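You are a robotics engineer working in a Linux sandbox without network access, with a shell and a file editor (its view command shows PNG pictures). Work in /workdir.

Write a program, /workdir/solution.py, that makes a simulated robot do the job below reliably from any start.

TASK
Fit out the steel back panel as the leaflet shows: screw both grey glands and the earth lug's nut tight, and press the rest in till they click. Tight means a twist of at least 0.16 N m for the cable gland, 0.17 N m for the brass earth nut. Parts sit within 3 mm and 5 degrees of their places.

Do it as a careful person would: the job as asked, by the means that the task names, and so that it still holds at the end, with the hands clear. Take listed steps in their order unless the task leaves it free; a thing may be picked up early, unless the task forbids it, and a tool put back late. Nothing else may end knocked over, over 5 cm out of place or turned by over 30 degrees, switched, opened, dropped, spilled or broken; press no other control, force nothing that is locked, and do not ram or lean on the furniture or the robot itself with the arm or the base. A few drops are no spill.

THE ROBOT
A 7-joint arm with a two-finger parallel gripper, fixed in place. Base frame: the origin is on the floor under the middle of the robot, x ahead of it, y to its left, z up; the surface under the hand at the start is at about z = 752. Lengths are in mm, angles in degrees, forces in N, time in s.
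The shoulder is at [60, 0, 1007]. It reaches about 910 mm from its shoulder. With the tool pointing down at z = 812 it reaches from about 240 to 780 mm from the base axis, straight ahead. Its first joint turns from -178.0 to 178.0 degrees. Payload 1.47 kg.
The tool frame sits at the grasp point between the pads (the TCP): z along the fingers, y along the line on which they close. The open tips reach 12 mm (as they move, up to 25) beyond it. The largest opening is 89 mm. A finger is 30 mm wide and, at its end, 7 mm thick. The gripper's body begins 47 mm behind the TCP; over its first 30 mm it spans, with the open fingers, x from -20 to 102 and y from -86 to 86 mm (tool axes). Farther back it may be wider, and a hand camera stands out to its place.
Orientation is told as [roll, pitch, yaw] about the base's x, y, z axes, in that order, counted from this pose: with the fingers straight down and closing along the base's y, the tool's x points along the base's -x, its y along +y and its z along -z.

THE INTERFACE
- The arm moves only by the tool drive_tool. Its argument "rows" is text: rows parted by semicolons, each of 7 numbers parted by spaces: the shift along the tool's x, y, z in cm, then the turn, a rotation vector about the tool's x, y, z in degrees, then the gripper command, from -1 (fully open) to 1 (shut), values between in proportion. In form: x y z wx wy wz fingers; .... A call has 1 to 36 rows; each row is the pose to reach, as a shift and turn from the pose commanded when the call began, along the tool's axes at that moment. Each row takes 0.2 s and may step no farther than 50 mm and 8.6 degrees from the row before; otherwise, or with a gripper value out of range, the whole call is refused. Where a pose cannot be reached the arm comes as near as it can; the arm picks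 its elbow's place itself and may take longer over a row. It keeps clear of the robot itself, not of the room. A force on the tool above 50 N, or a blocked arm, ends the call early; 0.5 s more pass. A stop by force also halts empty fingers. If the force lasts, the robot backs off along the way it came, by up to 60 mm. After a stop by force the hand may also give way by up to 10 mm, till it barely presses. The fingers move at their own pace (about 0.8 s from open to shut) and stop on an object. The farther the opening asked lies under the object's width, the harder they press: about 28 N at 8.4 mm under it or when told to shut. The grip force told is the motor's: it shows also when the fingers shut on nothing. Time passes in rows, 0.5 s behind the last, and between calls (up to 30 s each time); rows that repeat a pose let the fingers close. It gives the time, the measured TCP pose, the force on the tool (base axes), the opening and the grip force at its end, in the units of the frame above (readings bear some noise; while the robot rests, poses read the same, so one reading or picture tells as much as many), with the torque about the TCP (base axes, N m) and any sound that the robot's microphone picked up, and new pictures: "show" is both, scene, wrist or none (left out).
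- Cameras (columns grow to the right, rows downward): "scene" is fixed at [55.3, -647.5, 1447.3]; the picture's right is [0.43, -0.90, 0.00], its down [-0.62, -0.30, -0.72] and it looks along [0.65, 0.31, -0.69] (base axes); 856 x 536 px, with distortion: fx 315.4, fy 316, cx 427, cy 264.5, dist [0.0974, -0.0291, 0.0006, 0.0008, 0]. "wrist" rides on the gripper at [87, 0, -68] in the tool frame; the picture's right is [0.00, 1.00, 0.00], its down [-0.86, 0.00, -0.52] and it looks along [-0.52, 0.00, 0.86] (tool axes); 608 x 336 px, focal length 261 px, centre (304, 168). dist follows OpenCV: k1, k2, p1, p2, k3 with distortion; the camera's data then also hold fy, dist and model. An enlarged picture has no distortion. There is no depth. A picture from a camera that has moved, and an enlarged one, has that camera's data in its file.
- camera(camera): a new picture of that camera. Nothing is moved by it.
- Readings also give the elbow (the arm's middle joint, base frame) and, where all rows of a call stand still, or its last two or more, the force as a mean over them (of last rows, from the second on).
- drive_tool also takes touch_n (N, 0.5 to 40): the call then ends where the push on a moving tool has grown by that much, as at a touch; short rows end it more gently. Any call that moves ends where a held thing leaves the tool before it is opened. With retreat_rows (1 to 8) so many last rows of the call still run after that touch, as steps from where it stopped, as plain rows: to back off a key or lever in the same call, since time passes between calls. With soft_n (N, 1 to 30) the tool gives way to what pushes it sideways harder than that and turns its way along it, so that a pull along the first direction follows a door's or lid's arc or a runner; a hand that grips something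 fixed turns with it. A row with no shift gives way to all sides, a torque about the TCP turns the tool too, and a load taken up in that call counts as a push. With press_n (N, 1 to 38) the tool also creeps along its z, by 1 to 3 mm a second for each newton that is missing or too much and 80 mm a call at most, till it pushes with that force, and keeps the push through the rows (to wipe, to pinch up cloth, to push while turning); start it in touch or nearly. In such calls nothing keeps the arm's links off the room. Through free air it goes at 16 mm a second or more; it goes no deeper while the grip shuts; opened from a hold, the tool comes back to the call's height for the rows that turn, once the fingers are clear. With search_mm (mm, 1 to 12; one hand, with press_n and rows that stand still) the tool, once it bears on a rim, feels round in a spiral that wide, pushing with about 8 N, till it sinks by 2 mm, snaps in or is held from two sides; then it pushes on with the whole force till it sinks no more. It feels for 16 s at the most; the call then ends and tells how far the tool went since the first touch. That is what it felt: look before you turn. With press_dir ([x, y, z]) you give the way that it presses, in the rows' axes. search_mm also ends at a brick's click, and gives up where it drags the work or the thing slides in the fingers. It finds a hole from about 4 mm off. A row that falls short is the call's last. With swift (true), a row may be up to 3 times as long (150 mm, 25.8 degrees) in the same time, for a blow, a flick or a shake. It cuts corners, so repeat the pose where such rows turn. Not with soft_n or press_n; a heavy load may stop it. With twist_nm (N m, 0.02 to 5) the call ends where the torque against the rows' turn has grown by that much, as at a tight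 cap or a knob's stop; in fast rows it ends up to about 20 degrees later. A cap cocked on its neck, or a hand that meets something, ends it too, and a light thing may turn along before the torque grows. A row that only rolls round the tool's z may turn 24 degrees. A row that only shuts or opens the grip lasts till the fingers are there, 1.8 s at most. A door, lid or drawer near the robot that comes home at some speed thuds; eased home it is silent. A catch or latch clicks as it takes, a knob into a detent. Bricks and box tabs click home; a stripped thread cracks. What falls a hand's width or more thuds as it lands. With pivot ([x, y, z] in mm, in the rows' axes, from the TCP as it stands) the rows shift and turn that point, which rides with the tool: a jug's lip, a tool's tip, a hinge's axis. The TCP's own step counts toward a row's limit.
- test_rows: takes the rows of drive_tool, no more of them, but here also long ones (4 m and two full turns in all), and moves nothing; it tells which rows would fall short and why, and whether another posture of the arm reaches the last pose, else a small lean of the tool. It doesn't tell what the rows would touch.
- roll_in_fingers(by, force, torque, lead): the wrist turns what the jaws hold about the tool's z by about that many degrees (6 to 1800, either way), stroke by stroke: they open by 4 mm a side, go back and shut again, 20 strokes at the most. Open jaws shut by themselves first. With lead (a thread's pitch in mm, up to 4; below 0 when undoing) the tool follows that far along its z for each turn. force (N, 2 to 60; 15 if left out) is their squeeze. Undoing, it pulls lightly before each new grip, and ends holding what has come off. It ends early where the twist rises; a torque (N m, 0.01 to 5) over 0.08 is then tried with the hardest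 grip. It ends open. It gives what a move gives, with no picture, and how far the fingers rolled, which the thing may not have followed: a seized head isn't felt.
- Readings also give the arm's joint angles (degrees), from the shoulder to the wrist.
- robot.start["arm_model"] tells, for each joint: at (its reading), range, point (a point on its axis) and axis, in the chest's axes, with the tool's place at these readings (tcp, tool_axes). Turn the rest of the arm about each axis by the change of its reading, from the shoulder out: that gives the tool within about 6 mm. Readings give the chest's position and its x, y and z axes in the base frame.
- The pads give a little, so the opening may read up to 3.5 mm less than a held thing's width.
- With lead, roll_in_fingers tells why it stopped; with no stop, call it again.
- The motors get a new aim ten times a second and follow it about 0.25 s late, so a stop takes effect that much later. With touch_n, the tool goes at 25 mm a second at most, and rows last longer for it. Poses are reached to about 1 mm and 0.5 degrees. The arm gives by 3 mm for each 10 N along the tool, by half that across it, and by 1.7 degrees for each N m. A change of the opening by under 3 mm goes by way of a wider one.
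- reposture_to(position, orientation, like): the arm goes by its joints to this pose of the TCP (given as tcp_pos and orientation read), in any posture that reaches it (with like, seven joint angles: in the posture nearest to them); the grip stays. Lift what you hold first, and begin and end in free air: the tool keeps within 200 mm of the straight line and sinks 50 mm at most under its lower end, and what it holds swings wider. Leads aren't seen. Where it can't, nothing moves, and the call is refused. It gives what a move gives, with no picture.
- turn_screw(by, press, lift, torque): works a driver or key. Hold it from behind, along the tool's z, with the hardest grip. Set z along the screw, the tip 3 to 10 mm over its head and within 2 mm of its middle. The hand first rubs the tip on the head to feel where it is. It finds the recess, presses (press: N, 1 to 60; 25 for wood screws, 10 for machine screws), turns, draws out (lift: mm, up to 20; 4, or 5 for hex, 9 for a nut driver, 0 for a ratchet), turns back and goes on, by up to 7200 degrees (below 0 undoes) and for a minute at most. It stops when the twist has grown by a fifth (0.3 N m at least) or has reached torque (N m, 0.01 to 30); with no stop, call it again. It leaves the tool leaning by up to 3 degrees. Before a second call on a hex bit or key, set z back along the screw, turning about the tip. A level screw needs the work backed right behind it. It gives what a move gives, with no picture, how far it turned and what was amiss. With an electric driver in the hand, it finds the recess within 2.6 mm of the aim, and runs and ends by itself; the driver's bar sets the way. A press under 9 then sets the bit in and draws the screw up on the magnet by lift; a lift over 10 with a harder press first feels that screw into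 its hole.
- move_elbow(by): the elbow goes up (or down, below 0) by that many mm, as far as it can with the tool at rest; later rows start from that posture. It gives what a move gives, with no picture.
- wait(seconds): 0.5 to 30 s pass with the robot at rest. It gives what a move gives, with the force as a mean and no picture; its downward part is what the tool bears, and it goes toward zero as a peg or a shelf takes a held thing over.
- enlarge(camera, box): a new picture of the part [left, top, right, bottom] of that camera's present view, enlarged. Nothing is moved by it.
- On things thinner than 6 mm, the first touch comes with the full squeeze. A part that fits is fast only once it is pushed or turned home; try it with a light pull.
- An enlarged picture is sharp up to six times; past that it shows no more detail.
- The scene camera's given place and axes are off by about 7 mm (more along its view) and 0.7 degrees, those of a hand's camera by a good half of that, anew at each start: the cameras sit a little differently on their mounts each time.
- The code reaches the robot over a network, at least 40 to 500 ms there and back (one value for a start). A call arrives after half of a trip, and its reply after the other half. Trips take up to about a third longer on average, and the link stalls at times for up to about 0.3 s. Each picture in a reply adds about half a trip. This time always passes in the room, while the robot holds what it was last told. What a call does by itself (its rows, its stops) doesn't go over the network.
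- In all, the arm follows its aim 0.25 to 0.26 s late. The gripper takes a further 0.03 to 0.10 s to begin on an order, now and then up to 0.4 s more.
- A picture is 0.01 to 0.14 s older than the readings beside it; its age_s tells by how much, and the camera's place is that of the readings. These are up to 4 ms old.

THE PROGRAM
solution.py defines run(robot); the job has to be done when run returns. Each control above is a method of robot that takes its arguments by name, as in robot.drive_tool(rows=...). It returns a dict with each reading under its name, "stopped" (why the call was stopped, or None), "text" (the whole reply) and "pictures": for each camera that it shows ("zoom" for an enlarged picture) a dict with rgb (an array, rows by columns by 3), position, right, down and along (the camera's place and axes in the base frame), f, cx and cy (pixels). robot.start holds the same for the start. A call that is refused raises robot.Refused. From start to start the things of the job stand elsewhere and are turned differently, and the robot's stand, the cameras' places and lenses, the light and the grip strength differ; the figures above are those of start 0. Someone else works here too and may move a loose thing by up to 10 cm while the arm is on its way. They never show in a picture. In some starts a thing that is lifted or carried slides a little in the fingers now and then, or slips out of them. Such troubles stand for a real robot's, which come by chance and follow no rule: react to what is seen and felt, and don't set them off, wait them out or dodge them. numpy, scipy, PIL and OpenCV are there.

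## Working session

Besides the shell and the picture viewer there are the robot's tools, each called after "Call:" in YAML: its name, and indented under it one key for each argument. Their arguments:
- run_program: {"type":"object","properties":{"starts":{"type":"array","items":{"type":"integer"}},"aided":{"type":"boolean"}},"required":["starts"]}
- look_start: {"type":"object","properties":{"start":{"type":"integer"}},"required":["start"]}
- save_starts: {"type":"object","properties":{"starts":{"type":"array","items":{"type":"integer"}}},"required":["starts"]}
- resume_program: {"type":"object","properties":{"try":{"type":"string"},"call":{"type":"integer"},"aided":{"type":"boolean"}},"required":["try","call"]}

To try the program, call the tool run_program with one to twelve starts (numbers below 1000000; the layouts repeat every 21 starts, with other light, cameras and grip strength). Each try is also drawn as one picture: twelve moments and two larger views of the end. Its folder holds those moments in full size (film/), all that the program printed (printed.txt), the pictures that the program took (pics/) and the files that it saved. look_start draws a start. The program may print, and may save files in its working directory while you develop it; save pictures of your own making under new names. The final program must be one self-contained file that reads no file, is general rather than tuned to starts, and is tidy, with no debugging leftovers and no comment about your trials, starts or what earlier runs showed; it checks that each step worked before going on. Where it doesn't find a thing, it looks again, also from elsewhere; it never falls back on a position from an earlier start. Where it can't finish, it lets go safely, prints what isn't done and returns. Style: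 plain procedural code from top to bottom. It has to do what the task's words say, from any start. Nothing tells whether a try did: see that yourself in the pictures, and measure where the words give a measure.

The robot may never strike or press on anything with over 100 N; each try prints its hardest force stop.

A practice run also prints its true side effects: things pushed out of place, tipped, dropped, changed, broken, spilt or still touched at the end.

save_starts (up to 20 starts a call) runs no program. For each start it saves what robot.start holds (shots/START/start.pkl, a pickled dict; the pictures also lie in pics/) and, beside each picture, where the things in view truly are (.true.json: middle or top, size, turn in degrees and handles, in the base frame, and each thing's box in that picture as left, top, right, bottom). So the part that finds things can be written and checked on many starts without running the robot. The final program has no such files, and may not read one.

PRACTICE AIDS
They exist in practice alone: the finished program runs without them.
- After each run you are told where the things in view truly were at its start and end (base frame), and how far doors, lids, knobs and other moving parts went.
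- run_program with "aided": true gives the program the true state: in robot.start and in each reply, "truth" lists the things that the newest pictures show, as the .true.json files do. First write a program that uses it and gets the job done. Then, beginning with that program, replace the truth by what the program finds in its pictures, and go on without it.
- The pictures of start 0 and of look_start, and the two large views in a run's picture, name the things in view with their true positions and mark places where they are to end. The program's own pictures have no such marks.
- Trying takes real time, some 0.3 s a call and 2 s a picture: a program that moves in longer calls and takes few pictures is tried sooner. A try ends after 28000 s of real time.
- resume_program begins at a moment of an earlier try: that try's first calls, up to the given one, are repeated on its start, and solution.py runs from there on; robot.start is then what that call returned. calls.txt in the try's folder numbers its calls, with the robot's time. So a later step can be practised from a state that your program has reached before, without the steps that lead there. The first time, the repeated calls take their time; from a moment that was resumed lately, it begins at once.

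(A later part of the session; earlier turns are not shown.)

Call:
run_program:
  starts: [41,31,32,34,35,37,39,40]

```text
start 41: the program ran to its end; ended at 1897 s after 988 calls; force stops 0; side effects: none; picture: runs/029_start41/film.png
truly, at the start (base frame, mm): earth lug middle [639.0, 238.0, 767.0], turned -45.0 degrees; rubber buffer middle [-48.0, 593.0, 750.0], turned 18.0 degrees; rubber buffer middle [414.0, 546.0, 750.0], turned 159.0 degrees; rubber buffer middle [65.0, 750.0, 750.0], turned -88.0 degrees; rubber buffer middle [194.0, 769.0, 750.0], turned -58.0 degrees; stepped grommet middle [154.0, 394.0, 755.0], turned 84.0 degrees; stepped grommet middle [378.0, 604.0, 752.0], turned 86.0 degrees; stepped grommet middle [255.0, 272.0, 752.0], turned 85.0 degrees; cable clip middle [588.0, -19.0, 751.0], turned 62.0 degrees; cable clip middle [446.0, 135.0, 758.0], turned -66.0 degrees; cable clip middle [617.0, 362.0, 751.0], turned 19.0 degrees; vent grille middle [67.0, 431.0, 753.0], turned -116.0 degrees; green signal lamp middle [340.0, 158.0, 754.0], turned -38.0 degrees; red signal lamp middle [380.0, 124.0, 754.0], turned 56.0 degrees; cable gland middle [471.0, 507.0, 758.0], turned 175.0 degrees; cable gland middle [782.0, 324.0, 758.0], turned 140.0 degrees
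truly, at the end (base frame, mm): earth lug middle [272.0, 471.0, 774.0], turned -45.0 degrees; rubber buffer middle [194.0, 431.0, 773.0], turned -2.0 degrees; rubber buffer middle [431.0, 194.0, 773.0], turned 133.0 degrees; rubber buffer middle [549.0, 311.0, 773.0], turned -116.0 degrees; rubber buffer middle [311.0, 549.0, 773.0], turned -85.0 degrees; stepped grommet middle [246.0, 409.0, 776.0], turned -16.0 degrees; stepped grommet middle [281.0, 373.0, 776.0], turned 128.0 degrees; stepped grommet middle [317.0, 338.0, 776.0], turned 91.0 degrees; cable clip middle [424.0, 318.0, 774.0], turned -45.0 degrees; cable clip middle [385.0, 357.0, 774.0], turned -45.0 degrees; cable clip middle [463.0, 279.0, 774.0], turned 135.0 degrees; vent grille middle [358.0, 458.0, 772.0], turned -45.0 degrees; green signal lamp middle [443.0, 387.0, 775.0], turned -22.0 degrees; red signal lamp middle [482.0, 348.0, 775.0], turned -88.0 degrees; cable gland middle [361.0, 294.0, 780.0], turned 165.0 degrees; cable gland middle [406.0, 248.0, 780.0], turned 45.0 degrees
The panel is fitted out.

start 31: the program ran to its end; ended at 1829 s after 897 calls; force stops 0; side effects: none; picture: runs/029_start31/film.png
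truly, at the start (base frame, mm): earth lug middle [520.0, 17.0, 767.0], turned -90.0 degrees; rubber buffer middle [255.0, 486.0, 750.0], turned 54.0 degrees; rubber buffer middle [449.0, 738.0, 750.0], turned -169.0 degrees; rubber buffer middle [449.0, 524.0, 757.0], turned 180.0 degrees; rubber buffer middle [260.0, 291.0, 750.0], turned 108.0 degrees; stepped grommet middle [250.0, 613.0, 752.0], turned 27.0 degrees; stepped grommet middle [577.0, 420.0, 752.0], turned 85.0 degrees; stepped grommet middle [255.0, 775.0, 752.0], turned -67.0 degrees; cable clip middle [239.0, 95.0, 751.0], turned 10.0 degrees; cable clip middle [581.0, 85.0, 751.0], turned 172.0 degrees; cable clip middle [404.0, -112.0, 751.0], turned -12.0 degrees; vent grille middle [509.0, 636.0, 757.0], turned -90.0 degrees; green signal lamp middle [673.0, 90.0, 754.0], turned 25.0 degrees; red signal lamp middle [260.0, 157.0, 754.0], turned 34.0 degrees; cable gland middle [262.0, 20.0, 753.0], turned 88.0 degrees; cable gland middle [565.0, 205.0, 758.0], turned 66.0 degrees
truly, at the end (base frame, mm): earth lug middle [425.0, 440.0, 774.0], turned -90.0 degrees; rubber buffer middle [342.0, 132.0, 773.0], turned 20.0 degrees; rubber buffer middle [508.0, 132.0, 773.0], turned 161.0 degrees; rubber buffer middle [342.0, 468.0, 773.0], turned 125.0 degrees; rubber buffer middle [508.0, 468.0, 773.0], turned 50.0 degrees; stepped grommet middle [363.0, 415.0, 776.0], turned 9.0 degrees; stepped grommet middle [363.0, 365.0, 776.0], turned 54.0 degrees; stepped grommet middle [363.0, 315.0, 776.0], turned -100.0 degrees; cable clip middle [425.0, 170.0, 774.0], turned 90.0 degrees; cable clip middle [425.0, 225.0, 774.0], turned -90.0 degrees; cable clip middle [425.0, 280.0, 774.0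], turned 90.0 degrees; vent grille middle [477.0, 370.0, 772.0], turned -90.0 degrees; green signal lamp middle [487.0, 260.0, 775.0], turned 40.0 degrees; red signal lamp middle [487.0, 205.0, 775.0], turned -21.0 degrees; cable gland middle [363.0, 188.0, 780.0], turned -60.0 degrees; cable gland middle [363.0, 252.0, 780.0], turned -60.0 degrees
The panel is fitted out.

start 32: the program ran to its end; ended at 3169 s after 1645 calls; force stops 0; side effects: bp buffer on the floor; picture: runs/029_start32/film.png
truly, at the start (base frame, mm): earth lug middle [312.0, -572.0, 767.0], turned -135.0 degrees; rubber buffer middle [815.0, 24.0, 750.0], turned -9.0 degrees; rubber buffer middle [513.0, 39.0, 750.0], turned -136.0 degrees; rubber buffer middle [309.0, -199.0, 750.0], turned 75.0 degrees; rubber buffer middle [539.0, -13.0, 751.0], turned 99.0 degrees; stepped grommet middle [720.0, 47.0, 752.0], turned -64.0 degrees; stepped grommet middle [607.0, 103.0, 752.0], turned 98.0 degrees; stepped grommet middle [810.0, -223.0, 752.0], turned 16.0 degrees; cable clip middle [93.0, -407.0, 751.0], turned 33.0 degrees; cable clip middle [349.0, -673.0, 751.0], turned 26.0 degrees; cable clip middle [278.0, -238.0, 751.0], turned 142.0 degrees; vent grille middle [882.0, -106.0, 748.0], turned 40.0 degrees; green signal lamp middle [199.0, -348.0, 754.0], turned 94.0 degrees; red signal lamp middle [69.0, -553.0, 754.0], turned -51.0 degrees; cable gland middle [217.0, -268.0, 758.0], turned -93.0 degrees; cable gland middle [52.0, -612.0, 758.0], turned 123.0 degrees
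truly, at the end (base frame, mm): earth lug middle [541.0, -200.0, 774.0], turned -135.0 degrees; rubber buffer middle [382.0, -478.0, 773.0], turned -55.0 degrees; rubber buffer middle [619.0, -240.0, 773.0], turned 77.0 degrees; rubber buffer middle [265.0, -361.0, 773.0], turned 88.0 degrees; stepped grommet middle [479.0, -175.0, 776.0], turned -52.0 degrees; stepped grommet middle [444.0, -211.0, 776.0], turned 104.0 degrees; stepped grommet middle [409.0, -246.0, 776.0], turned -14.0 degrees; cable clip middle [350.0, -392.0, 774.0], turned 45.0 degrees; cable clip middle [428.0, -315.0, 774.0], turned -135.0 degrees; cable clip middle [389.0, -353.0, 774.0], turned 45.0 degrees; vent grille middle [528.0, -288.0, 772.0], turned 45.0 degrees; green signal lamp middle [458.0, -373.0, 775.0], turned 123.0 degrees; red signal lamp middle [419.0, -411.0, 775.0], turned -11.0 degrees; cable gland middle [364.0, -291.0, 780.0], turned -105.0 degrees; cable gland middle [319.0, -336.0, 780.0], turned -165.0 degrees; brass earth nut middle [552.0, -191.0, 781.0], turned 56.0 degrees
Not done: buffer

start 34: the program ran to its end; ended at 1536 s after 799 calls; force stops 0; side effects: none; picture: runs/029_start34/film.png
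truly, at the start (base frame, mm): earth lug middle [570.0, -330.0, 767.0], turned -89.0 degrees; rubber buffer middle [319.0, 288.0, 750.0], turned 12.0 degrees; rubber buffer middle [559.0, 289.0, 753.0], turned 157.0 degrees; rubber buffer middle [326.0, 342.0, 750.0], turned -49.0 degrees; rubber buffer middle [327.0, 179.0, 750.0], turned -28.0 degrees; stepped grommet middle [322.0, -73.0, 752.0], turned 81.0 degrees; stepped grommet middle [584.0, 393.0, 752.0], turned 106.0 degrees; stepped grommet middle [391.0, 378.0, 752.0], turned -68.0 degrees; cable clip middle [642.0, -105.0, 751.0], turned 163.0 degrees; cable clip middle [295.0, -449.0, 751.0], turned -24.0 degrees; cable clip middle [655.0, -357.0, 751.0], turned -85.0 degrees; vent grille middle [307.0, 86.0, 751.0], turned -160.0 degrees; green signal lamp middle [447.0, -512.0, 754.0], turned 150.0 degrees; red signal lamp middle [605.0, -504.0, 754.0], turned 107.0 degrees; cable gland middle [617.0, -408.0, 758.0], turned 76.0 degrees; cable gland middle [646.0, -258.0, 758.0], turned 74.0 degrees
truly, at the end (base frame, mm): earth lug middle [475.0, 91.0, 774.0], turned -90.0 degrees; rubber buffer middle [558.0, 118.0, 773.0], turned -61.0 degrees; rubber buffer middle [558.0, -218.0, 773.0], turned 163.0 degrees; rubber buffer middle [392.0, -218.0, 773.0], turned -70.0 degrees; rubber buffer middle [392.0, 118.0, 773.0], turned -21.0 degrees; stepped grommet middle [413.0, -35.0, 776.0], turned 79.0 degrees; stepped grommet middle [413.0, 65.0, 776.0], turned 136.0 degrees; stepped grommet middle [413.0, 15.0, 776.0], turned -103.0 degrees; cable clip middle [475.0, -125.0, 774.0], turned -90.0 degrees; cable clip middle [475.0, -70.0, 774.0], turned -90.0 degrees; cable clip middle [475.0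, -180.0, 774.0], turned 90.0 degrees; vent grille middle [527.0, 20.0, 772.0], turned -90.0 degrees; green signal lamp middle [537.0, -90.0, 775.0], turned -178.0 degrees; red signal lamp middle [537.0, -145.0, 775.0], turned 143.0 degrees; cable gland middle [413.0, -162.0, 780.0], turned 142.0 degrees; cable gland middle [413.0, -98.0, 780.0], turned 120.0 degrees
The panel is fitted out.

start 35: the program ran to its end; ended at 1886 s after 929 calls; force stops 0; side effects: none; picture: runs/029_start35/film.png
truly, at the start (base frame, mm): earth lug middle [520.0, 17.0, 767.0], turned -90.0 degrees; rubber buffer middle [601.0, 616.0, 750.0], turned -138.0 degrees; rubber buffer middle [242.0, 512.0, 750.0], turned 138.0 degrees; rubber buffer middle [260.0, 398.0, 750.0], turned 59.0 degrees; rubber buffer middle [259.0, 596.0, 750.0], turned 153.0 degrees; stepped grommet middle [590.0, 510.0, 752.0], turned 127.0 degrees; stepped grommet middle [395.0, 559.0, 761.0], turned -90.0 degrees; stepped grommet middle [580.0, 443.0, 752.0], turned 16.0 degrees; cable clip middle [264.0, -78.0, 751.0], turned -165.0 degrees; cable clip middle [240.0, 217.0, 751.0], turned -36.0 degrees; cable clip middle [375.0, -118.0, 751.0], turned 65.0 degrees; vent grille middle [352.0, 795.0, 748.0], turned -32.0 degrees; green signal lamp middle [621.0, 6.0, 754.0], turned -10.0 degrees; red signal lamp middle [588.0, 142.0, 754.0], turned -11.0 degrees; cable gland middle [583.0, 323.0, 753.0], turned -97.0 degrees; cable gland middle [562.0, 228.0, 758.0], turned 68.0 degrees
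truly, at the end (base frame, mm): earth lug middle [425.0, 441.0, 774.0], turned -90.0 degrees; rubber buffer middle [508.0, 132.0, 773.0], turned -176.0 degrees; rubber buffer middle [342.0, 468.0, 773.0], turned 135.0 degrees; rubber buffer middle [508.0, 468.0, 773.0], turned -7.0 degrees; rubber buffer middle [342.0, 132.0, 773.0], turned 116.0 degrees; stepped grommet middle [363.0, 315.0, 776.0], turned 173.0 degrees; stepped grommet middle [363.0, 415.0, 776.0], turned -84.0 degrees; stepped grommet middle [363.0, 365.0, 776.0], turned 37.0 degrees; cable clip middle [425.0, 170.0, 774.0], turned -90.0 degrees; cable clip middle [425.0, 225.0, 774.0], turned -90.0 degrees; cable clip middle [425.0, 280.0, 774.0], turned 90.0 degrees; vent grille middle [477.0, 370.0, 772.0], turned -90.0 degrees; green signal lamp middle [487.0, 260.0, 775.0], turned 21.0 degrees; red signal lamp middle [487.0, 205.0, 775.0], turned -28.0 degrees; cable gland middle [363.0, 188.0, 780.0], turned -60.0 degrees; cable gland middle [363.0, 252.0, 780.0], turned 121.0 degrees
The panel is fitted out.

start 37: the program ran to its end; ended at 1694 s after 837 calls; force stops 0; side effects: none; picture: runs/029_start37/film.png
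truly, at the start (base frame, mm): earth lug middle [639.0, 238.0, 767.0], turned -45.0 degrees; rubber buffer middle [218.0, 646.0, 753.0], turned -116.0 degrees; rubber buffer middle [247.0, 564.0, 757.0], turned 118.0 degrees; rubber buffer middle [134.0, 366.0, 750.0], turned 88.0 degrees; rubber buffer middle [-33.0, 594.0, 750.0], turned -61.0 degrees; stepped grommet middle [7.0, 485.0, 752.0], turned 179.0 degrees; stepped grommet middle [173.0, 783.0, 752.0], turned 16.0 degrees; stepped grommet middle [413.0, 527.0, 752.0], turned -154.0 degrees; cable clip middle [663.0, 41.0, 751.0], turned -22.0 degrees; cable clip middle [375.0, 155.0, 751.0], turned 118.0 degrees; cable clip middle [496.0, 12.0, 751.0], turned 90.0 degrees; vent grille middle [299.0, 749.0, 748.0], turned 147.0 degrees; green signal lamp middle [786.0, 104.0, 754.0], turned 51.0 degrees; red signal lamp middle [694.0, 308.0, 754.0], turned 152.0 degrees; cable gland middle [551.0, -44.0, 753.0], turned -130.0 degrees; cable gland middle [302.0, 224.0, 758.0], turned 72.0 degrees
truly, at the end (base frame, mm): earth lug middle [272.0, 471.0, 774.0], turned -45.0 degrees; rubber buffer middle [549.0, 311.0, 773.0], turned 16.0 degrees; rubber buffer middle [194.0, 431.0, 773.0], turned 66.0 degrees; rubber buffer middle [311.0, 549.0, 773.0], turned 61.0 degrees; rubber buffer middle [431.0, 194.0, 773.0], turned -118.0 degrees; stepped grommet middle [317.0, 338.0, 776.0], turned 139.0 degrees; stepped grommet middle [246.0, 409.0, 776.0], turned 42.0 degrees; stepped grommet middle [281.0, 373.0, 776.0], turned -105.0 degrees; cable clip middle [424.0, 318.0, 774.0], turned -45.0 degrees; cable clip middle [385.0, 357.0, 774.0], turned -45.0 degrees; cable clip middle [463.0, 279.0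, 774.0], turned -45.0 degrees; vent grille middle [358.0, 458.0, 772.0], turned 135.0 degrees; green signal lamp middle [443.0, 387.0, 775.0], turned 90.0 degrees; red signal lamp middle [482.0, 348.0, 775.0], turned 177.0 degrees; cable gland middle [406.0, 248.0, 780.0], turned 45.0 degrees; cable gland middle [361.0, 294.0, 780.0], turned 1.0 degrees
The panel is fitted out.

start 39: the program ran to its end; ended at 2227 s after 1168 calls; force stops 0; side effects: none; picture: runs/029_start39/film.png
truly, at the start (base frame, mm): earth lug middle [620.0, -133.0, 767.0], turned -90.0 degrees; rubber buffer middle [347.0, 439.0, 750.0], turned 64.0 degrees; rubber buffer middle [608.0, 587.0, 750.0], turned 145.0 degrees; rubber buffer middle [497.0, 416.0, 758.0], turned 36.0 degrees; rubber buffer middle [703.0, 507.0, 750.0], turned -131.0 degrees; stepped grommet middle [356.0, 353.0, 752.0], turned -154.0 degrees; stepped grommet middle [473.0, 612.0, 752.0], turned 106.0 degrees; stepped grommet middle [346.0, 218.0, 752.0], turned -153.0 degrees; cable clip middle [471.0, -351.0, 751.0], turned 39.0 degrees; cable clip middle [686.0, -261.0, 751.0], turned -79.0 degrees; cable clip middle [436.0, -285.0, 751.0], turned 27.0 degrees; vent grille middle [610.0, 485.0, 757.0], turned -90.0 degrees; green signal lamp middle [530.0, -300.0, 754.0], turned 94.0 degrees; red signal lamp middle [677.0, -102.0, 751.0], turned -90.0 degrees; cable gland middle [640.0, -302.0, 758.0], turned 94.0 degrees; cable gland middle [690.0, 137.0, 758.0], turned -47.0 degrees
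truly, at the end (base frame, mm): earth lug middle [526.0, 291.0, 774.0], turned -89.0 degrees; rubber buffer middle [442.0, -18.0, 773.0], turned -19.0 degrees; rubber buffer middle [608.0, -18.0, 773.0], turned 89.0 degrees; rubber buffer middle [442.0, 318.0, 773.0], turned 34.0 degrees; rubber buffer middle [608.0, 318.0, 773.0], turned -166.0 degrees; stepped grommet middle [463.0, 265.0, 776.0], turned -143.0 degrees; stepped grommet middle [463.0, 165.0, 776.0], turned 73.0 degrees; stepped grommet middle [463.0, 215.0, 776.0], turned -134.0 degrees; cable clip middle [525.0, 20.0, 774.0], turned 90.0 degrees; cable clip middle [525.0, 130.0, 774.0], turned 90.0 degrees; cable clip middle [525.0, 75.0, 774.0], turned 90.0 degrees; vent grille middle [577.0, 220.0, 772.0], turned -90.0 degrees; green signal lamp middle [587.0, 110.0, 775.0], turned 149.0 degrees; red signal lamp middle [587.0, 55.0, 775.0], turned 137.0 degrees; cable gland middle [463.0, 102.0, 780.0], turned -180.0 degrees; cable gland middle [463.0, 38.0, 780.0], turned -120.0 degrees
The panel is fitted out.

start 40: the program ran to its end; ended at 1733 s after 866 calls; force stops 0; side effects: none; picture: runs/029_start40/film.png
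truly, at the start (base frame, mm): earth lug middle [670.0, -233.0, 767.0], turned -90.0 degrees; rubber buffer middle [744.0, 207.0, 750.0], turned -154.0 degrees; rubber buffer middle [596.0, 460.0, 751.0], turned 20.0 degrees; rubber buffer middle [395.0, 330.0, 750.0], turned -19.0 degrees; rubber buffer middle [606.0, 530.0, 750.0], turned 113.0 degrees; stepped grommet middle [392.0, 257.0, 752.0], turned -23.0 degrees; stepped grommet middle [396.0, 442.0, 752.0], turned 93.0 degrees; stepped grommet middle [605.0, 310.0, 761.0], turned -90.0 degrees; cable clip middle [524.0, -382.0, 748.0], turned -170.0 degrees; cable clip middle [513.0, -170.0, 753.0], turned 180.0 degrees; cable clip middle [701.0, -382.0, 751.0], turned -129.0 degrees; vent grille middle [660.0, 385.0, 757.0], turned -90.0 degrees; green signal lamp middle [729.0, -156.0, 754.0], turned 71.0 degrees; red signal lamp middle [408.0, 50.0, 754.0], turned -7.0 degrees; cable gland middle [412.0, -102.0, 758.0], turned -35.0 degrees; cable gland middle [740.0, -5.0, 758.0], turned -157.0 degrees
truly, at the end (base frame, mm): earth lug middle [575.0, 190.0, 774.0], turned -90.0 degrees; rubber buffer middle [658.0, 218.0, 773.0], turned 138.0 degrees; rubber buffer middle [492.0, -118.0, 773.0], turned -70.0 degrees; rubber buffer middle [492.0, 218.0, 773.0], turned -31.0 degrees; rubber buffer middle [658.0, -118.0, 773.0], turned 67.0 degrees; stepped grommet middle [513.0, 115.0, 776.0], turned -6.0 degrees; stepped grommet middle [513.0, 65.0, 776.0], turned 49.0 degrees; stepped grommet middle [513.0, 165.0, 776.0], turned -56.0 degrees; cable clip middle [575.0, -25.0, 774.0], turned 90.0 degrees; cable clip middle [575.0, 30.0, 774.0], turned 90.0 degrees; cable clip middle [575.0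, -80.0, 774.0], turned -90.0 degrees; vent grille middle [627.0, 120.0, 772.0], turned -90.0 degrees; green signal lamp middle [637.0, 10.0, 775.0], turned 85.0 degrees; red signal lamp middle [637.0, -45.0, 775.0], turned -22.0 degrees; cable gland middle [513.0, 2.0, 780.0], turned 0.0 degrees; cable gland middle [513.0, -62.0, 780.0], turned 180.0 degrees
The panel is fitted out.
```

```bash
cd /workdir; cp solution.py sol_v029.py; ls runs/029_start32 | head; wc -l runs/029_start32/calls.txt; head -3 runs/029_start32/calls.txt | cut -c1-300; grep -n -i "left the tool\|thud" runs/029_start32/calls.txt | cut -c1-300; cat runs/029_start32/printed.txt; ls runs/029_start32/pics | wc -l
```

```text
calls.txt
film
film.png
pics
printed.txt
solution.py
1638 runs/029_start32/calls.txt
1 3.3 s reposture_to
2 3.5 s enlarge
3 5.7 s reposture_to
Not done: buffer
964
```

View /workdir/runs/029_start32/film.png

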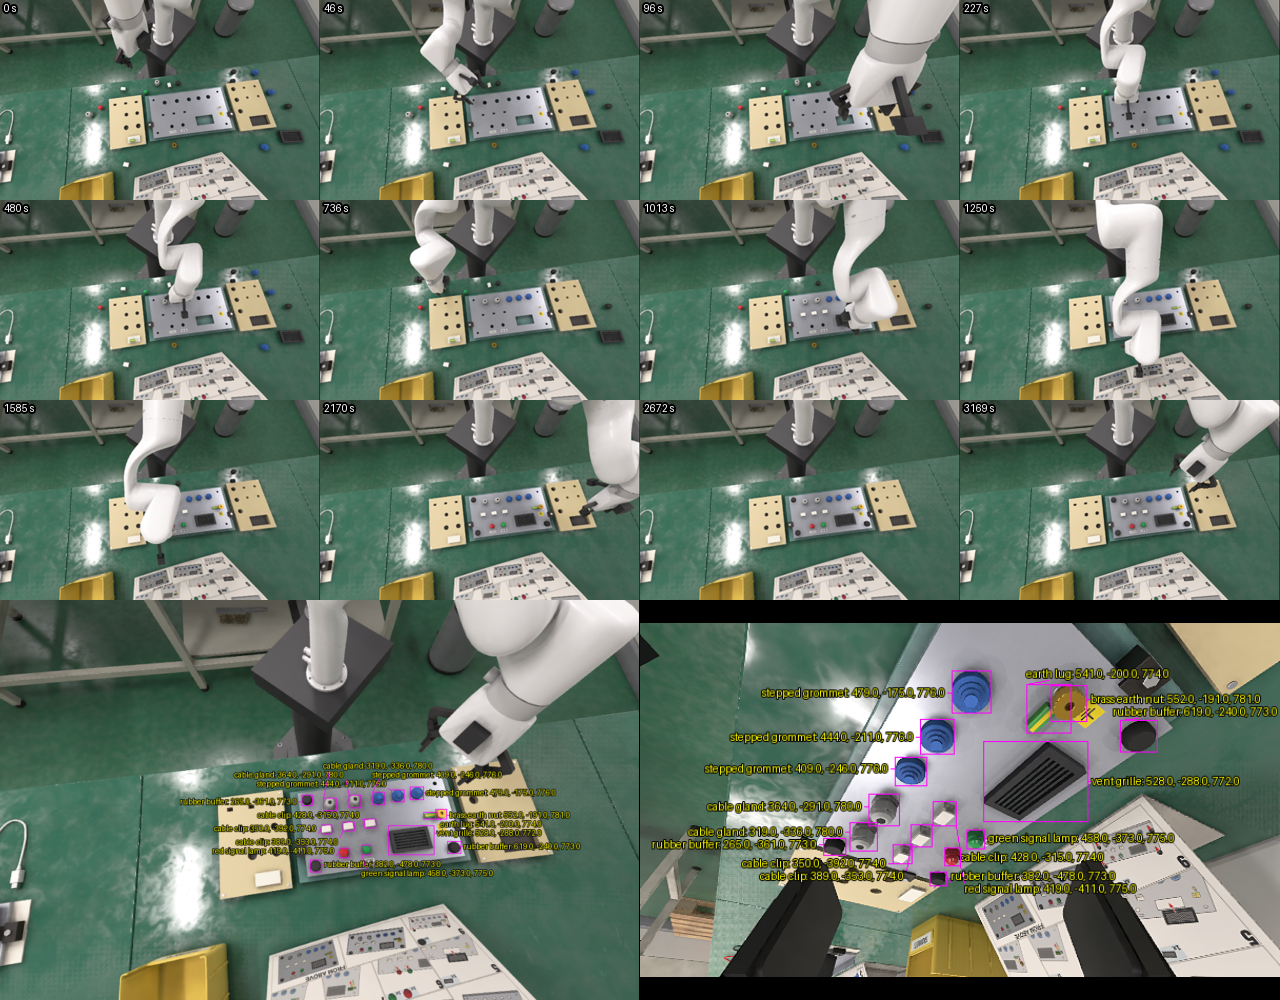

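```bash
cd /workdir && awk '$2>1560 && $2<2200' runs/029_start32/calls.txt | awk '{printf "%s:%d%s ", $1, $2, substr($4,1,3); if (NF>4) {printf "["; for(i=5;i<=NF;i++) printf "%s ", $i; printf "] "}} END {print ""}' | fold -w 4000; ls runs/029_start32/pics | sed -n '1,6p;$p'; cat runs/029_start32/pics/$(ls runs/029_start32/pics | grep json | tail -1)
```

```text
703:1560dri 704:1561dri 705:1562dri 706:1564dri 707:1566dri 708:1568rep 709:1570rep 710:1571rep 711:1572dri 712:1573enl 713:1574dri 714:1576dri 715:1577dri 716:1578dri 717:1581dri 718:1582dri 719:1584dri 720:1585enl 721:1587rep 722:1588dri 723:1589enl 724:1592rep 725:1593dri 726:1593enl 727:1597rep 728:1598dri 729:1598enl 730:1602dri 731:1605rep 732:1606dri 733:1606enl 734:1608dri 735:1611dri 736:1613dri 737:1614dri 738:1615dri 739:1616dri 740:1618dri 741:1620dri 742:1623rep 743:1625rep 744:1626rep 745:1627dri 746:1627enl 747:1630dri 748:1631dri 749:1632dri 750:1633dri 751:1634dri 752:1638dri 753:1639dri 754:1641dri 755:1642enl 756:1644rep 757:1645dri 758:1645enl 759:1648rep 760:1649dri 761:1649enl 762:1653rep 763:1654dri 764:1654enl 765:1658dri 766:1659rep 767:1660dri 768:1661enl 769:1663dri 770:1666dri 771:1668dri 772:1669dri 773:1670dri 774:1672dri 775:1674dri 776:1675rep 777:1678rep 778:1681dri 779:1683rep 780:1684dri 781:1684enl 782:1684enl 783:1686rep 784:1687dri 785:1688enl 786:1688enl 787:1694dri 788:1695dri 789:1695enl 790:1695enl 791:1697rep 792:1700rep 793:1702dri 794:1702enl 795:1702enl 796:1704rep 797:1705dri 798:1705enl 799:1705enl 800:1708rep 801:1709dri 802:1709enl 803:1709enl 804:1711rep 805:1713dri 806:1713enl 807:1714enl 808:1716rep 809:1718dri 810:1718enl 811:1719enl 812:1720rep 813:1721dri 814:1722enl 815:1722enl 816:1724rep 817:1725dri 818:1725enl 819:1726enl 820:1728rep 821:1729dri 822:1729enl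 823:1729enl 824:1735rep 825:1738rep 826:1740dri 827:1740enl 828:1742rep 829:1743dri 830:1743enl 831:1746rep 832:1747dri 833:1747enl 834:1751dri 835:1753rep 836:1755rep 837:1756dri 838:1756enl 839:1759dri 840:1762dri 841:1764dri 842:1765dri 843:1767dri 844:1769dri 845:1770rep 846:1773rep 847:1775rep 848:1776rep 849:1777dri 850:1777enl 851:1779dri 852:1780dri 853:1783dri 854:1785dri 855:1787dri 856:1787enl 857:1790dri 858:1793rep 859:1794dri 860:1794enl 861:1800rep 862:1801dri 863:1801enl 864:1804rep 865:1805dri 866:1805enl 867:1812rep 868:1813dri 869:1814enl 870:1816rep 871:1817rep 872:1818dri 873:1818enl 874:1830rep 875:1831dri 876:1832enl 877:1834rep 878:1835dri 879:1835enl 880:1840rep 881:1841dri 882:1841enl 883:1848rep 884:1849dri 885:1849enl 886:1854rep 887:1855dri 888:1855enl 889:1866rep 890:1867dri 891:1867enl 892:1870rep 893:1871dri 894:1871enl 895:1873rep 896:1874dri 897:1875enl 898:1884rep 899:1884dri 900:1885enl 901:1887rep 902:1888dri 903:1888enl 904:1898rep 905:1900dri 906:1900enl 907:1903rep 908:1904dri 909:1904enl 910:1906rep 911:1907dri 912:1908enl 913:1911rep 914:1913rep 915:1914dri 916:1914enl 917:1916rep 918:1918rep 919:1919dri 920:1919enl 921:1924rep 922:1926dri 923:1926enl 924:1929rep 925:1930dri 926:1930enl 927:1933rep 928:1934dri 929:1934enl 930:1942rep 931:1943dri 932:1943enl 933:1946rep 934:1947dri 935:1948enl 936:1958rep 937:1960dri 938:1960enl 939:1963rep 940:1964dri 941:1964enl 942:1968rep 943:1969dri 944:1970enl 945:1980rep 946:1981dri 947:1981enl 948:1984rep 949:1985dri 950:1985enl 951:1997rep 952:1999dri 953:1999enl 954:2002rep 955:2003dri 956:2003enl 957:2006rep 958:2007dri 959:2008enl 960:2013rep 961:2014dri 962:2015enl 963:2018rep 964:2019dri 965:2019enl 966:2024rep 967:2025dri 968:2025enl 969:2028rep 970:2029dri 971:2029enl 972:2032rep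 973:2033dri 974:2033enl 975:2040rep 976:2041dri 977:2041enl 978:2044rep 979:2044dri 980:2045enl 981:2054rep 982:2055dri 983:2055enl 984:2057rep 985:2058dri 986:2059enl 987:2061rep 988:2062dri 989:2062enl 990:2069rep 991:2070dri 992:2070enl 993:2073rep 994:2074dri 995:2074enl 996:2086rep 997:2088dri 998:2088enl 999:2092rep 1000:2093dri 1001:2093enl 1002:2096rep 1003:2097dri 1004:2097enl 1005:2102rep 1006:2104rep 1007:2105dri 1008:2105enl 1009:2107rep 1010:2108dri 1011:2109enl 1012:2114rep 1013:2115dri 1014:2115enl 1015:2115enl 1016:2117rep 1017:2118dri 1018:2119enl 1019:2119enl 1020:2125dri 1021:2126dri 1022:2126enl 1023:2126enl 1024:2128rep 1025:2130rep 1026:2131dri 1027:2132enl 1028:2132enl 1029:2133rep 1030:2134dri 1031:2135enl 1032:2135enl 1033:21
38rep 1034:2139dri 1035:2139enl 1036:2140enl 1037:2143rep 1038:2144dri 1039:2145enl 1040:2145enl 1041:2148rep 1042:2149dri 1043:2150enl 1044:2150enl 1045:2152rep 1046:2153dri 1047:2153enl 1048:2153enl 1049:2155rep 1050:2156dri 1051:2157enl 1052:2157enl 1053:2160rep 1054:2161dri 1055:2162enl 1056:2162enl 1057:2169rep 1058:2171dri 1059:2171enl 1060:2177rep 1061:2178dri 1062:2178enl 1063:2181rep 1064:2182dri 1065:2182enl 1066:2189rep 1067:2190dri 1068:2190enl 1069:2193rep 1070:2194dri 1071:2194enl 
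000_scene.json
000_scene.png
000_wrist.json
000_wrist.png
002_zoom.json
002_zoom.png
999_zoom.png
{"position": [669.2, -261.4, 924.0], "right": [-0.6457, -0.7635, 0.0006], "down": [-0.5101, 0.432, 0.7438], "along": [-0.5681, 0.48, -0.6684], "f": 417.7, "cx": 312.0, "cy": 212.8, "age_s": 0.018}
```

```bash
cd /workdir && cat tile.py; P=runs/029_start32/pics; python3 tile.py viz/m.png 3 0.8 0 $P/755_zoom.png $P/758_zoom.png $P/761_zoom.png $P/764_zoom.png $P/768_zoom.png $P/781_zoom.png $P/782_zoom.png $P/785_zoom.png $P/786_zoom.png; for k in 755 758 761 764 768 781; do cat $P/${k}_zoom.json; echo; done; ls runs/029_start32/film
```

```text
import cv2,numpy as np,glob,sys
# usage: tile.py out nx scale rot files...
out,nx,sc,rot=sys.argv[1],int(sys.argv[2]),float(sys.argv[3]),int(sys.argv[4])
f=sys.argv[5:]
im=[cv2.imread(x) for x in f]
h,w=im[0].shape[:2]
im=[cv2.resize(i,(int(w*sc),int(h*sc)),interpolation=cv2.INTER_AREA if sc<1 else cv2.INTER_CUBIC) for i in im]
if not rot:
    for i,n in zip(im,f): cv2.putText(i,n.split('/')[-1][:-4],(3,12),0,0.4,(0,255,255),1)
while len(im)%nx: im.append(np.zeros_like(im[0]))
o=np.vstack([np.hstack(im[k:k+nx]) for k in range(0,len(im),nx)])
if rot: o=o[::-1,::-1]
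cv2.imwrite(out,o)
{"position": [720.1, 13.2, 894.5], "right": [-0.866, -0.5, -0.0036], "down": [-0.3366, 0.5776, 0.7436], "along": [-0.3696, 0.6452, -0.6686], "f": 734.9, "cx": 315.3, "cy": 248.2, "age_s": 0.039}





00_0s.png
01_46s.png
02_96s.png
03_227s.png
04_480s.png
05_736s.png
06_1013s.png
07_1250s.png
08_1585s.png
09_2170s.png
10_2672s.png
11_3169s.png[ WARN:0@0.020] global loadsave.cpp:275 findDecoder imread_('runs/029_start32/pics/758_zoom.png'): can't open/read file: check file path/integrity
[ WARN:0@0.020] global loadsave.cpp:275 findDecoder imread_('runs/029_start32/pics/761_zoom.png'): can't open/read file: check file path/integrity
[ WARN:0@0.020] global loadsave.cpp:275 findDecoder imread_('runs/029_start32/pics/764_zoom.png'): can't open/read file: check file path/integrity
[ WARN:0@0.020] global loadsave.cpp:275 findDecoder imread_('runs/029_start32/pics/768_zoom.png'): can't open/read file: check file path/integrity
[ WARN:0@0.020] global loadsave.cpp:275 findDecoder imread_('runs/029_start32/pics/781_zoom.png'): can't open/read file: check file path/integrity
[ WARN:0@0.033] global loadsave.cpp:275 findDecoder imread_('runs/029_start32/pics/786_zoom.png'): can't open/read file: check file path/integrity
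Traceback (most recent call last):
  File "/workdir/tile.py", line 7, in <module>
    im=[cv2.resize(i,(int(w*sc),int(h*sc)),interpolation=cv2.INTER_AREA if sc<1 else cv2.INTER_CUBIC) for i in im]
        ~~~~~~~~~~^^^^^^^^^^^^^^^^^^^^^^^^^^^^^^^^^^^^^^^^^^^^^^^^^^^^^^^^^^^^^^^^^^^^^^^^^^^^^^^^^^^
cv2.error: OpenCV(4.12.0) /io/opencv/modules/imgproc/src/resize.cpp:4208: error: (-215:Assertion failed) !ssize.empty() in function 'resize'

cat: runs/029_start32/pics/758_zoom.json: No such file or directory
cat: runs/029_start32/pics/761_zoom.json: No such file or directory
cat: runs/029_start32/pics/764_zoom.json: No such file or directory
cat: runs/029_start32/pics/768_zoom.json: No such file or directory
cat: runs/029_start32/pics/781_zoom.json: No such file or directory
```

View /workdir/viz/m.png

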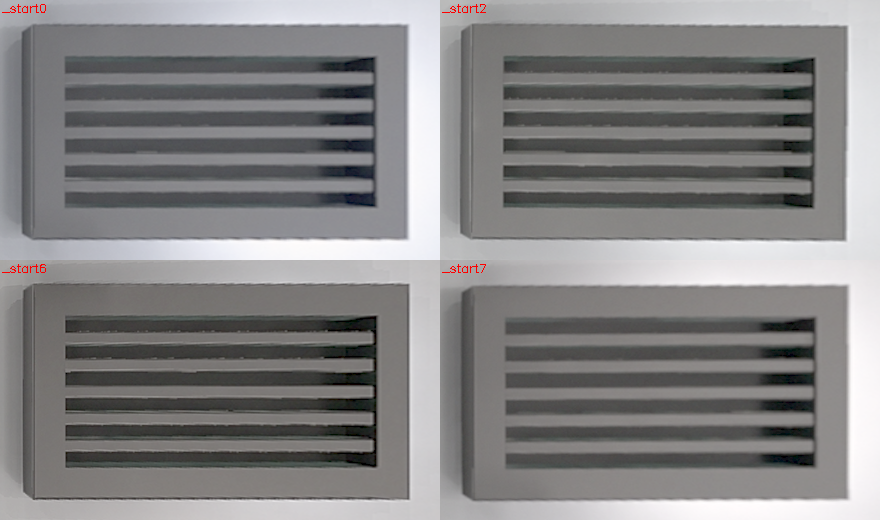

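```bash
cd /workdir && P=runs/029_start32/pics; ls $P | grep png | sort -n | awk -F_ '$1>690 && $1<800 {printf "%s ", $1}'; echo; grep -c enlarge runs/029_start32/calls.txt; grep enlarge runs/029_start32/calls.txt | awk '$1>680 && $1<790 {printf "%s ", $1}'
```

```text
697 700 703 707 710 713 716 719 722 725 728 733 742 749 752 755 759 770 779 782 785 788 792 
480
684 691 694 697 701 712 720 723 726 729 733 746 755 758 761 764 768 781 782 785 786 789 
```

```bash
cd /workdir && cat > picof.py <<'E'
import sys,glob,os
run=sys.argv[1]; calls=[l.split() for l in open(f'runs/{run}/calls.txt') if 'enlarge' in l]
pics=sorted(glob.glob(f'runs/{run}/pics/*_zoom.png'),key=lambda f:int(os.path.basename(f).split('_')[0]))
assert len(calls)==len(pics),(len(calls),len(pics))
a,b=int(sys.argv[2]),int(sys.argv[3])
print(' '.join(p for c,p in zip(calls,pics) if a<=int(c[0])<=b))
E
F=$(python3 picof.py 029_start32 755 786); echo $F; python3 tile.py viz/m.png 3 0.8 0 $F; for f in $F; do cat ${f%.png}.json; echo; done
```

```text
runs/029_start32/pics/814_zoom.png runs/029_start32/pics/817_zoom.png runs/029_start32/pics/820_zoom.png runs/029_start32/pics/823_zoom.png runs/029_start32/pics/827_zoom.png runs/029_start32/pics/841_zoom.png runs/029_start32/pics/842_zoom.png runs/029_start32/pics/845_zoom.png runs/029_start32/pics/846_zoom.png
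{"position": [684.4, -299.9, 923.9], "right": [-0.7102, -0.7036, 0.0232], "down": [-0.5936, 0.6163, 0.5175], "along": [-0.3785, 0.3537, -0.8554], "f": 743.4, "cx": 321.1, "cy": 185.1, "age_s": 0.04}
{"position": [637.0, -5.4, 899.3], "right": [-0.3464, -0.9381, 0.0012], "down": [-0.6246, 0.2316, 0.7458], "along": [-0.6999, 0.2575, -0.6662], "f": 737.2, "cx": 316.7, "cy": 248.5, "age_s": 0.027}
{"position": [537.6, 167.4, 899.0], "right": [0.9841, -0.1777, -0.0009], "down": [-0.1179, -0.657, 0.7446], "along": [-0.1328, -0.7326, -0.6675], "f": 734.9, "cx": 315.3, "cy": 248.2, "age_s": 0.027}
{"position": [449.6, -73.5, 899.1], "right": [-0.8651, 0.5016, -0.0034], "down": [0.3326, 0.5786, 0.7447], "along": [0.3755, 0.6432, -0.6673], "f": 737.2, "cx": 313.9, "cy": 248.5, "age_s": 0.027}
{"position": [579.2, -18.7, 903.1], "right": [-0.6808, -0.7325, -0.001], "down": [-0.6268, 0.5817, 0.5185], "along": [-0.3791, 0.3536, -0.8551], "f": 749.8, "cx": 314.1, "cy": 189.5, "age_s": 0.039}
{"position": [642.0, 95.6, 1228.7], "right": [-0.7102, -0.704, 0.0], "down": [-0.682, 0.6878, 0.2486], "along": [-0.1751, 0.1766, -0.9686], "f": 433.7, "cx": 505.0, "cy": 279.1, "age_s": 0.047}
{"position": [642.0, 95.6, 1228.7], "right": [-0.7102, -0.7041, -0.0001], "down": [-0.682, 0.6878, 0.2486], "along": [-0.175, 0.1766, -0.9686], "f": 433.7, "cx": 103.0, "cy": 279.1, "age_s": 0.021}
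{"position": [443.9, -102.0, 1228.8], "right": [-0.7095, -0.7047, 0.002], "down": [-0.6818, 0.6871, 0.251], "along": [-0.1783, 0.1768, -0.9679], "f": 433.7, "cx": 505.0, "cy": 279.1, "age_s": 0.033}
{"position": [443.9, -102.0, 1228.8], "right": [-0.7095, -0.7047, 0.0019], "down": [-0.6818, 0.6871, 0.251], "along": [-0.1782, 0.1768, -0.968], "f": 433.7, "cx": 103.0, "cy": 279.1, "age_s": 0.024}
```

View /workdir/viz/m.png

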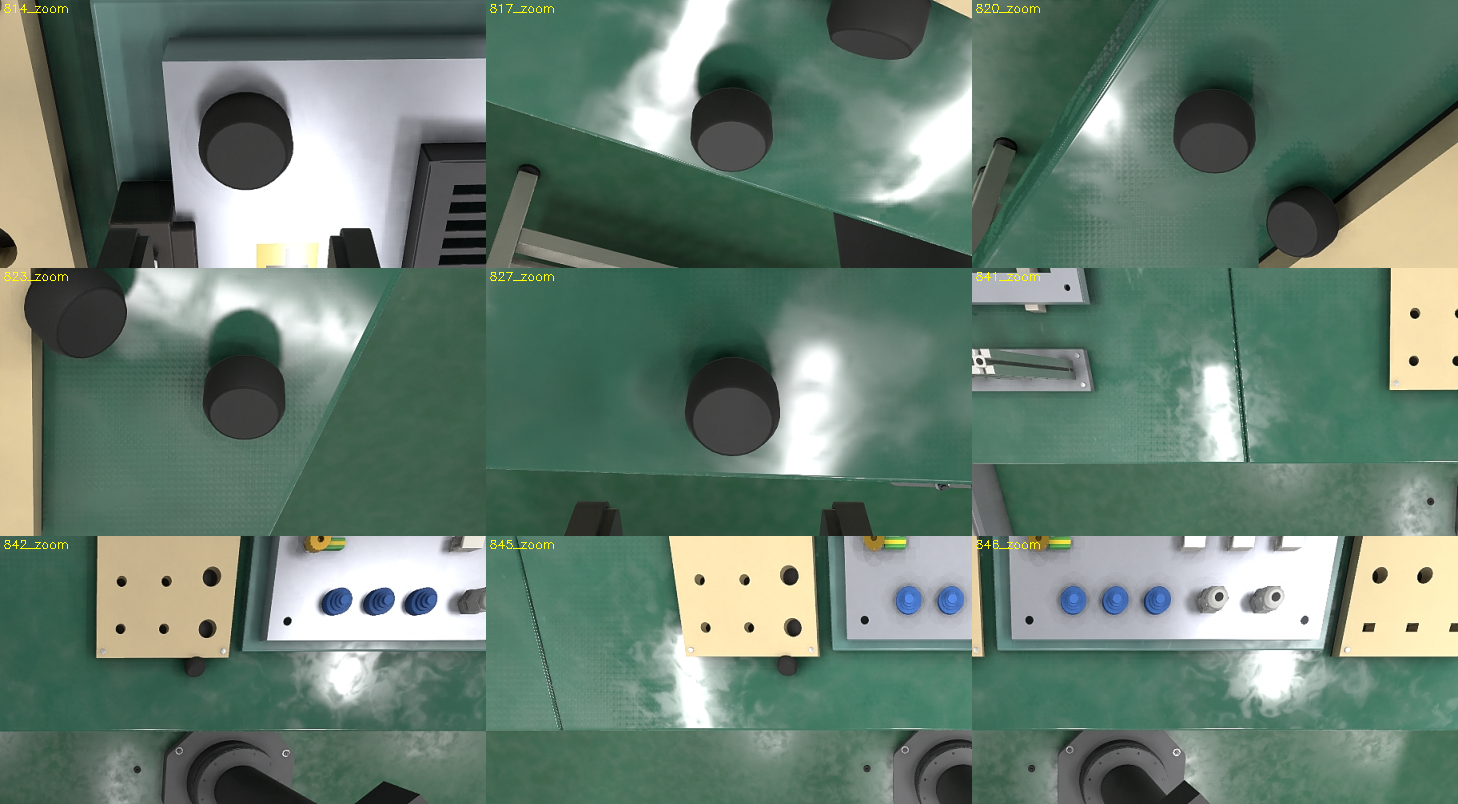

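```bash
cd /workdir && for r in runs/019_* runs/02[0-4]_* runs/028_*; do [ -f $r/log.txt ] && grep -q LOST $r/log.txt && { echo "== $r"; python3 - $r <<'E'
import sys,re
L=open(sys.argv[1]+'/log.txt').read().splitlines()
for i,l in enumerate(L):
    if ' LOST ' in l:
        b=[x for x in L[:i] if ' inspect ' in x][-1]; g=[x for x in L[:i] if '--- grasp' in x][-1]; gr=[x for x in L[:i] if 'gripped' in x][-1]
        print('  from', re.sub(r' +',' ',b)[:75], '|', g.split('grasp')[1][:40], '| t', gr.split()[0])
        print('  lost', re.sub(r' +',' ',l)[:60])
        a=[x for x in L[i:] if ' inspect ' in x][:2]
        for x in a: print('    then', re.sub(r' +',' ',x)[:75])
E
}; done
```

```text
== runs/019_start12
  from 179 inspect white 0.65 -> gland 0.69 [-489.3 -151.9 18.6] t0 3 truth cable  |  gland direct True lean 0 tool 0 x -0 op | t 201
  lost 209 LOST 0.0 [112. -63. 87.] the held thing left the tool; t
    then 298 inspect white 1.83 -> gland 0.24 [ 32.9 -20.2 43.2] t93 5 truth cable g
    then 365 inspect white 0.24 -> gland 0.66 [-490.7 -152. 18.5] t0 3 truth cable g
== runs/019_start3
  from 520 inspect blue 1.10 -> grommet 0.74 [-454.6 60.4 13.2] t0 3 truth stepped |  grommet direct True lean 0 tool 0 x 0 o | t 537
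  lost 542 LOST 0.1 [-15. -64. 103.] the held thing left the tool; 
    then 600 inspect blue 1.98 -> grommet 0.59 [-15.5 -62.1 41.7] t56 3 truth steppe
    then 655 inspect blue 1.10 -> grommet 0.75 [-242.4 -173.3 13.4] t0 3 truth stepp
  from 1640 inspect black 0.65 -> buffer 0.64 [-470.1 -40.3 10.6] t3 3 truth rubbe |  buffer direct True lean 0 tool 0 x 0 op | t 1658
  lost 1662 LOST 0.0 [-177. 136. 86.] the held thing left the tool;
    then 1719 inspect black 0.91 -> buffer 0.65 [-209.3 152.3 10.5] t3 3 truth rubbe
    then 1768 inspect black 0.89 -> buffer 0.65 [-449.9 148.5 10.6] t2 3 truth rubbe
== runs/023_start13
  from 1146 inspect brass 0.91 -> nut 0.52 [ 314.7 -137.5 9.3] t2 3 no truth |  nut direct True lean 0 tool 0 x 10 open | t 1164
  lost 1169 LOST 0.1 [97. -5. 99.] the held thing left the tool; th
    then 1238 inspect brass 1.68 -> nut -0.08 [-186.1 -116.3 30.1] t29 5 no truth
    then 1294 inspect brass 0.90 -> nut 0.56 [220.4 -69.9 20.3] t53 3 no truth
  from 1746 inspect black 0.90 -> buffer 0.57 [-229. -148. 10.6] t3 3 truth rubber |  buffer direct True lean 0 tool 0 x 0 op | t 1763
  lost 1765 LOST 0.1 [-229. -147. 71.] None
    then 1837 inspect black 1.69 -> grille -0.08 [-190. -133.7 18.7] t20 5 no truth
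    then 1920 inspect black 1.32 -> grille 0.04 [-336.3 81.7 20.9] t17 5 no truth
== runs/024_start38
  from 642 inspect white 0.88 -> clip 0.71 [205.9 168. 10.9] t1 3 truth cable clip |  clip direct True lean 0 tool 0 x 0 open | t 667
  lost 672 LOST 0.0 [79. 12. 79.] the held thing left the tool; the
    then 739 inspect white 0.92 -> clip 0.74 [ 97.3 186.4 8. ] t90 3 truth cable cli
    then 807 inspect white 0.74 -> clip 0.68 [ 459.3 -132.1 11. ] t1 3 truth cable c
  from 807 inspect white 0.74 -> clip 0.68 [ 459.3 -132.1 11. ] t1 3 truth cable c |  clip direct True lean 0 tool 0 x 0 open | t 825
  lost 828 LOST 0.1 [ 459. -133. 70.] the held thing left the tool;
    then 890 inspect white 0.84 -> clip 0.77 [ 465.5 -134.9 11.3] t1 3 truth cable c
    then 944 inspect white 0.83 -> clip 0.76 [ 333.8 -186.7 10.8] t1 3 truth cable c
== runs/028_start20
  from 956 inspect blue 0.66 -> grommet 0.77 [ 509.3 -142.4 13.3] t0 3 no truth |  grommet direct True lean 0 tool 0 x 0 o | t 977
  lost 985 LOST 0.1 [-115. -62. 102.] the held thing left the tool;
    then 1046 inspect blue 1.99 -> grommet 0.78 [26.6 3.1 43.1] t0 3 no truth
    then 1099 inspect white 0.88 -> clip 0.86 [180.9 167.1 10.9] t1 3 no truth
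  from 1990 inspect black 0.97 -> buffer 0.65 [-484.5 51.1 10.6] t3 3 no truth |  buffer direct False lean 15 tool 15 x - | t 2010
  lost 2015 LOST 0.2 [-480. 50. 90.] the held thing left the tool; 
    then 2086 inspect black 1.98 -> buffer -0.12 [ 164.3 -173. 13. ] t67 5 no truth
    then 2111 inspect black 0.93 -> buffer 0.64 [-406.3 155.4 10.7] t3 3 no truth
== runs/028_start22
  from 988 inspect black 0.43 -> grille 0.52 [-335.5 84. 17.4] t0 3 no truth |  grille direct True lean 0 tool 0 x 0 op | t 1013
  lost 1016 LOST 0.0 [-335. 85. 75.] stopped in row 6: the held thi
    then 1078 inspect black 1.46 -> grille 0.47 [-335.5 83.2 17.2] t1 3 no truth
    then 1103 inspect black 0.47 -> grille 0.52 [-335.2 83.1 17.4] t0 3 no truth
== runs/028_start30
  from 612 inspect blue 1.11 -> grommet 0.74 [-369.9 -151.3 13.6] t0 3 no truth |  grommet direct True lean 0 tool 0 x 0 o | t 630
  lost 634 LOST 0.0 [-15. -62. 77.] the held thing left the tool; t
    then 695 inspect blue 1.10 -> grommet 0.75 [-442.1 -126.7 13.5] t0 3 no truth
    then 746 inspect blue 0.75 -> grommet 0.74 [470.7 -60. 13.4] t0 3 no truth
  from 1642 inspect brass 0.85 -> nut 0.59 [197.6 133.6 10.8] t60 3 no truth |  nut direct False lean 60 tool 0 x -10 o | t 1663
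  lost 1671 LOST 0.0 [377. 14. 78.] the held thing left the tool; t
    then 1727 inspect brass 0.79 -> nut 0.65 [367.9 62.2 25.9] t180 3 no truth
    then 1784 inspect brass 0.65 -> nut 0.58 [ 502.6 -112.3 11.6] t89 3 no truth
```

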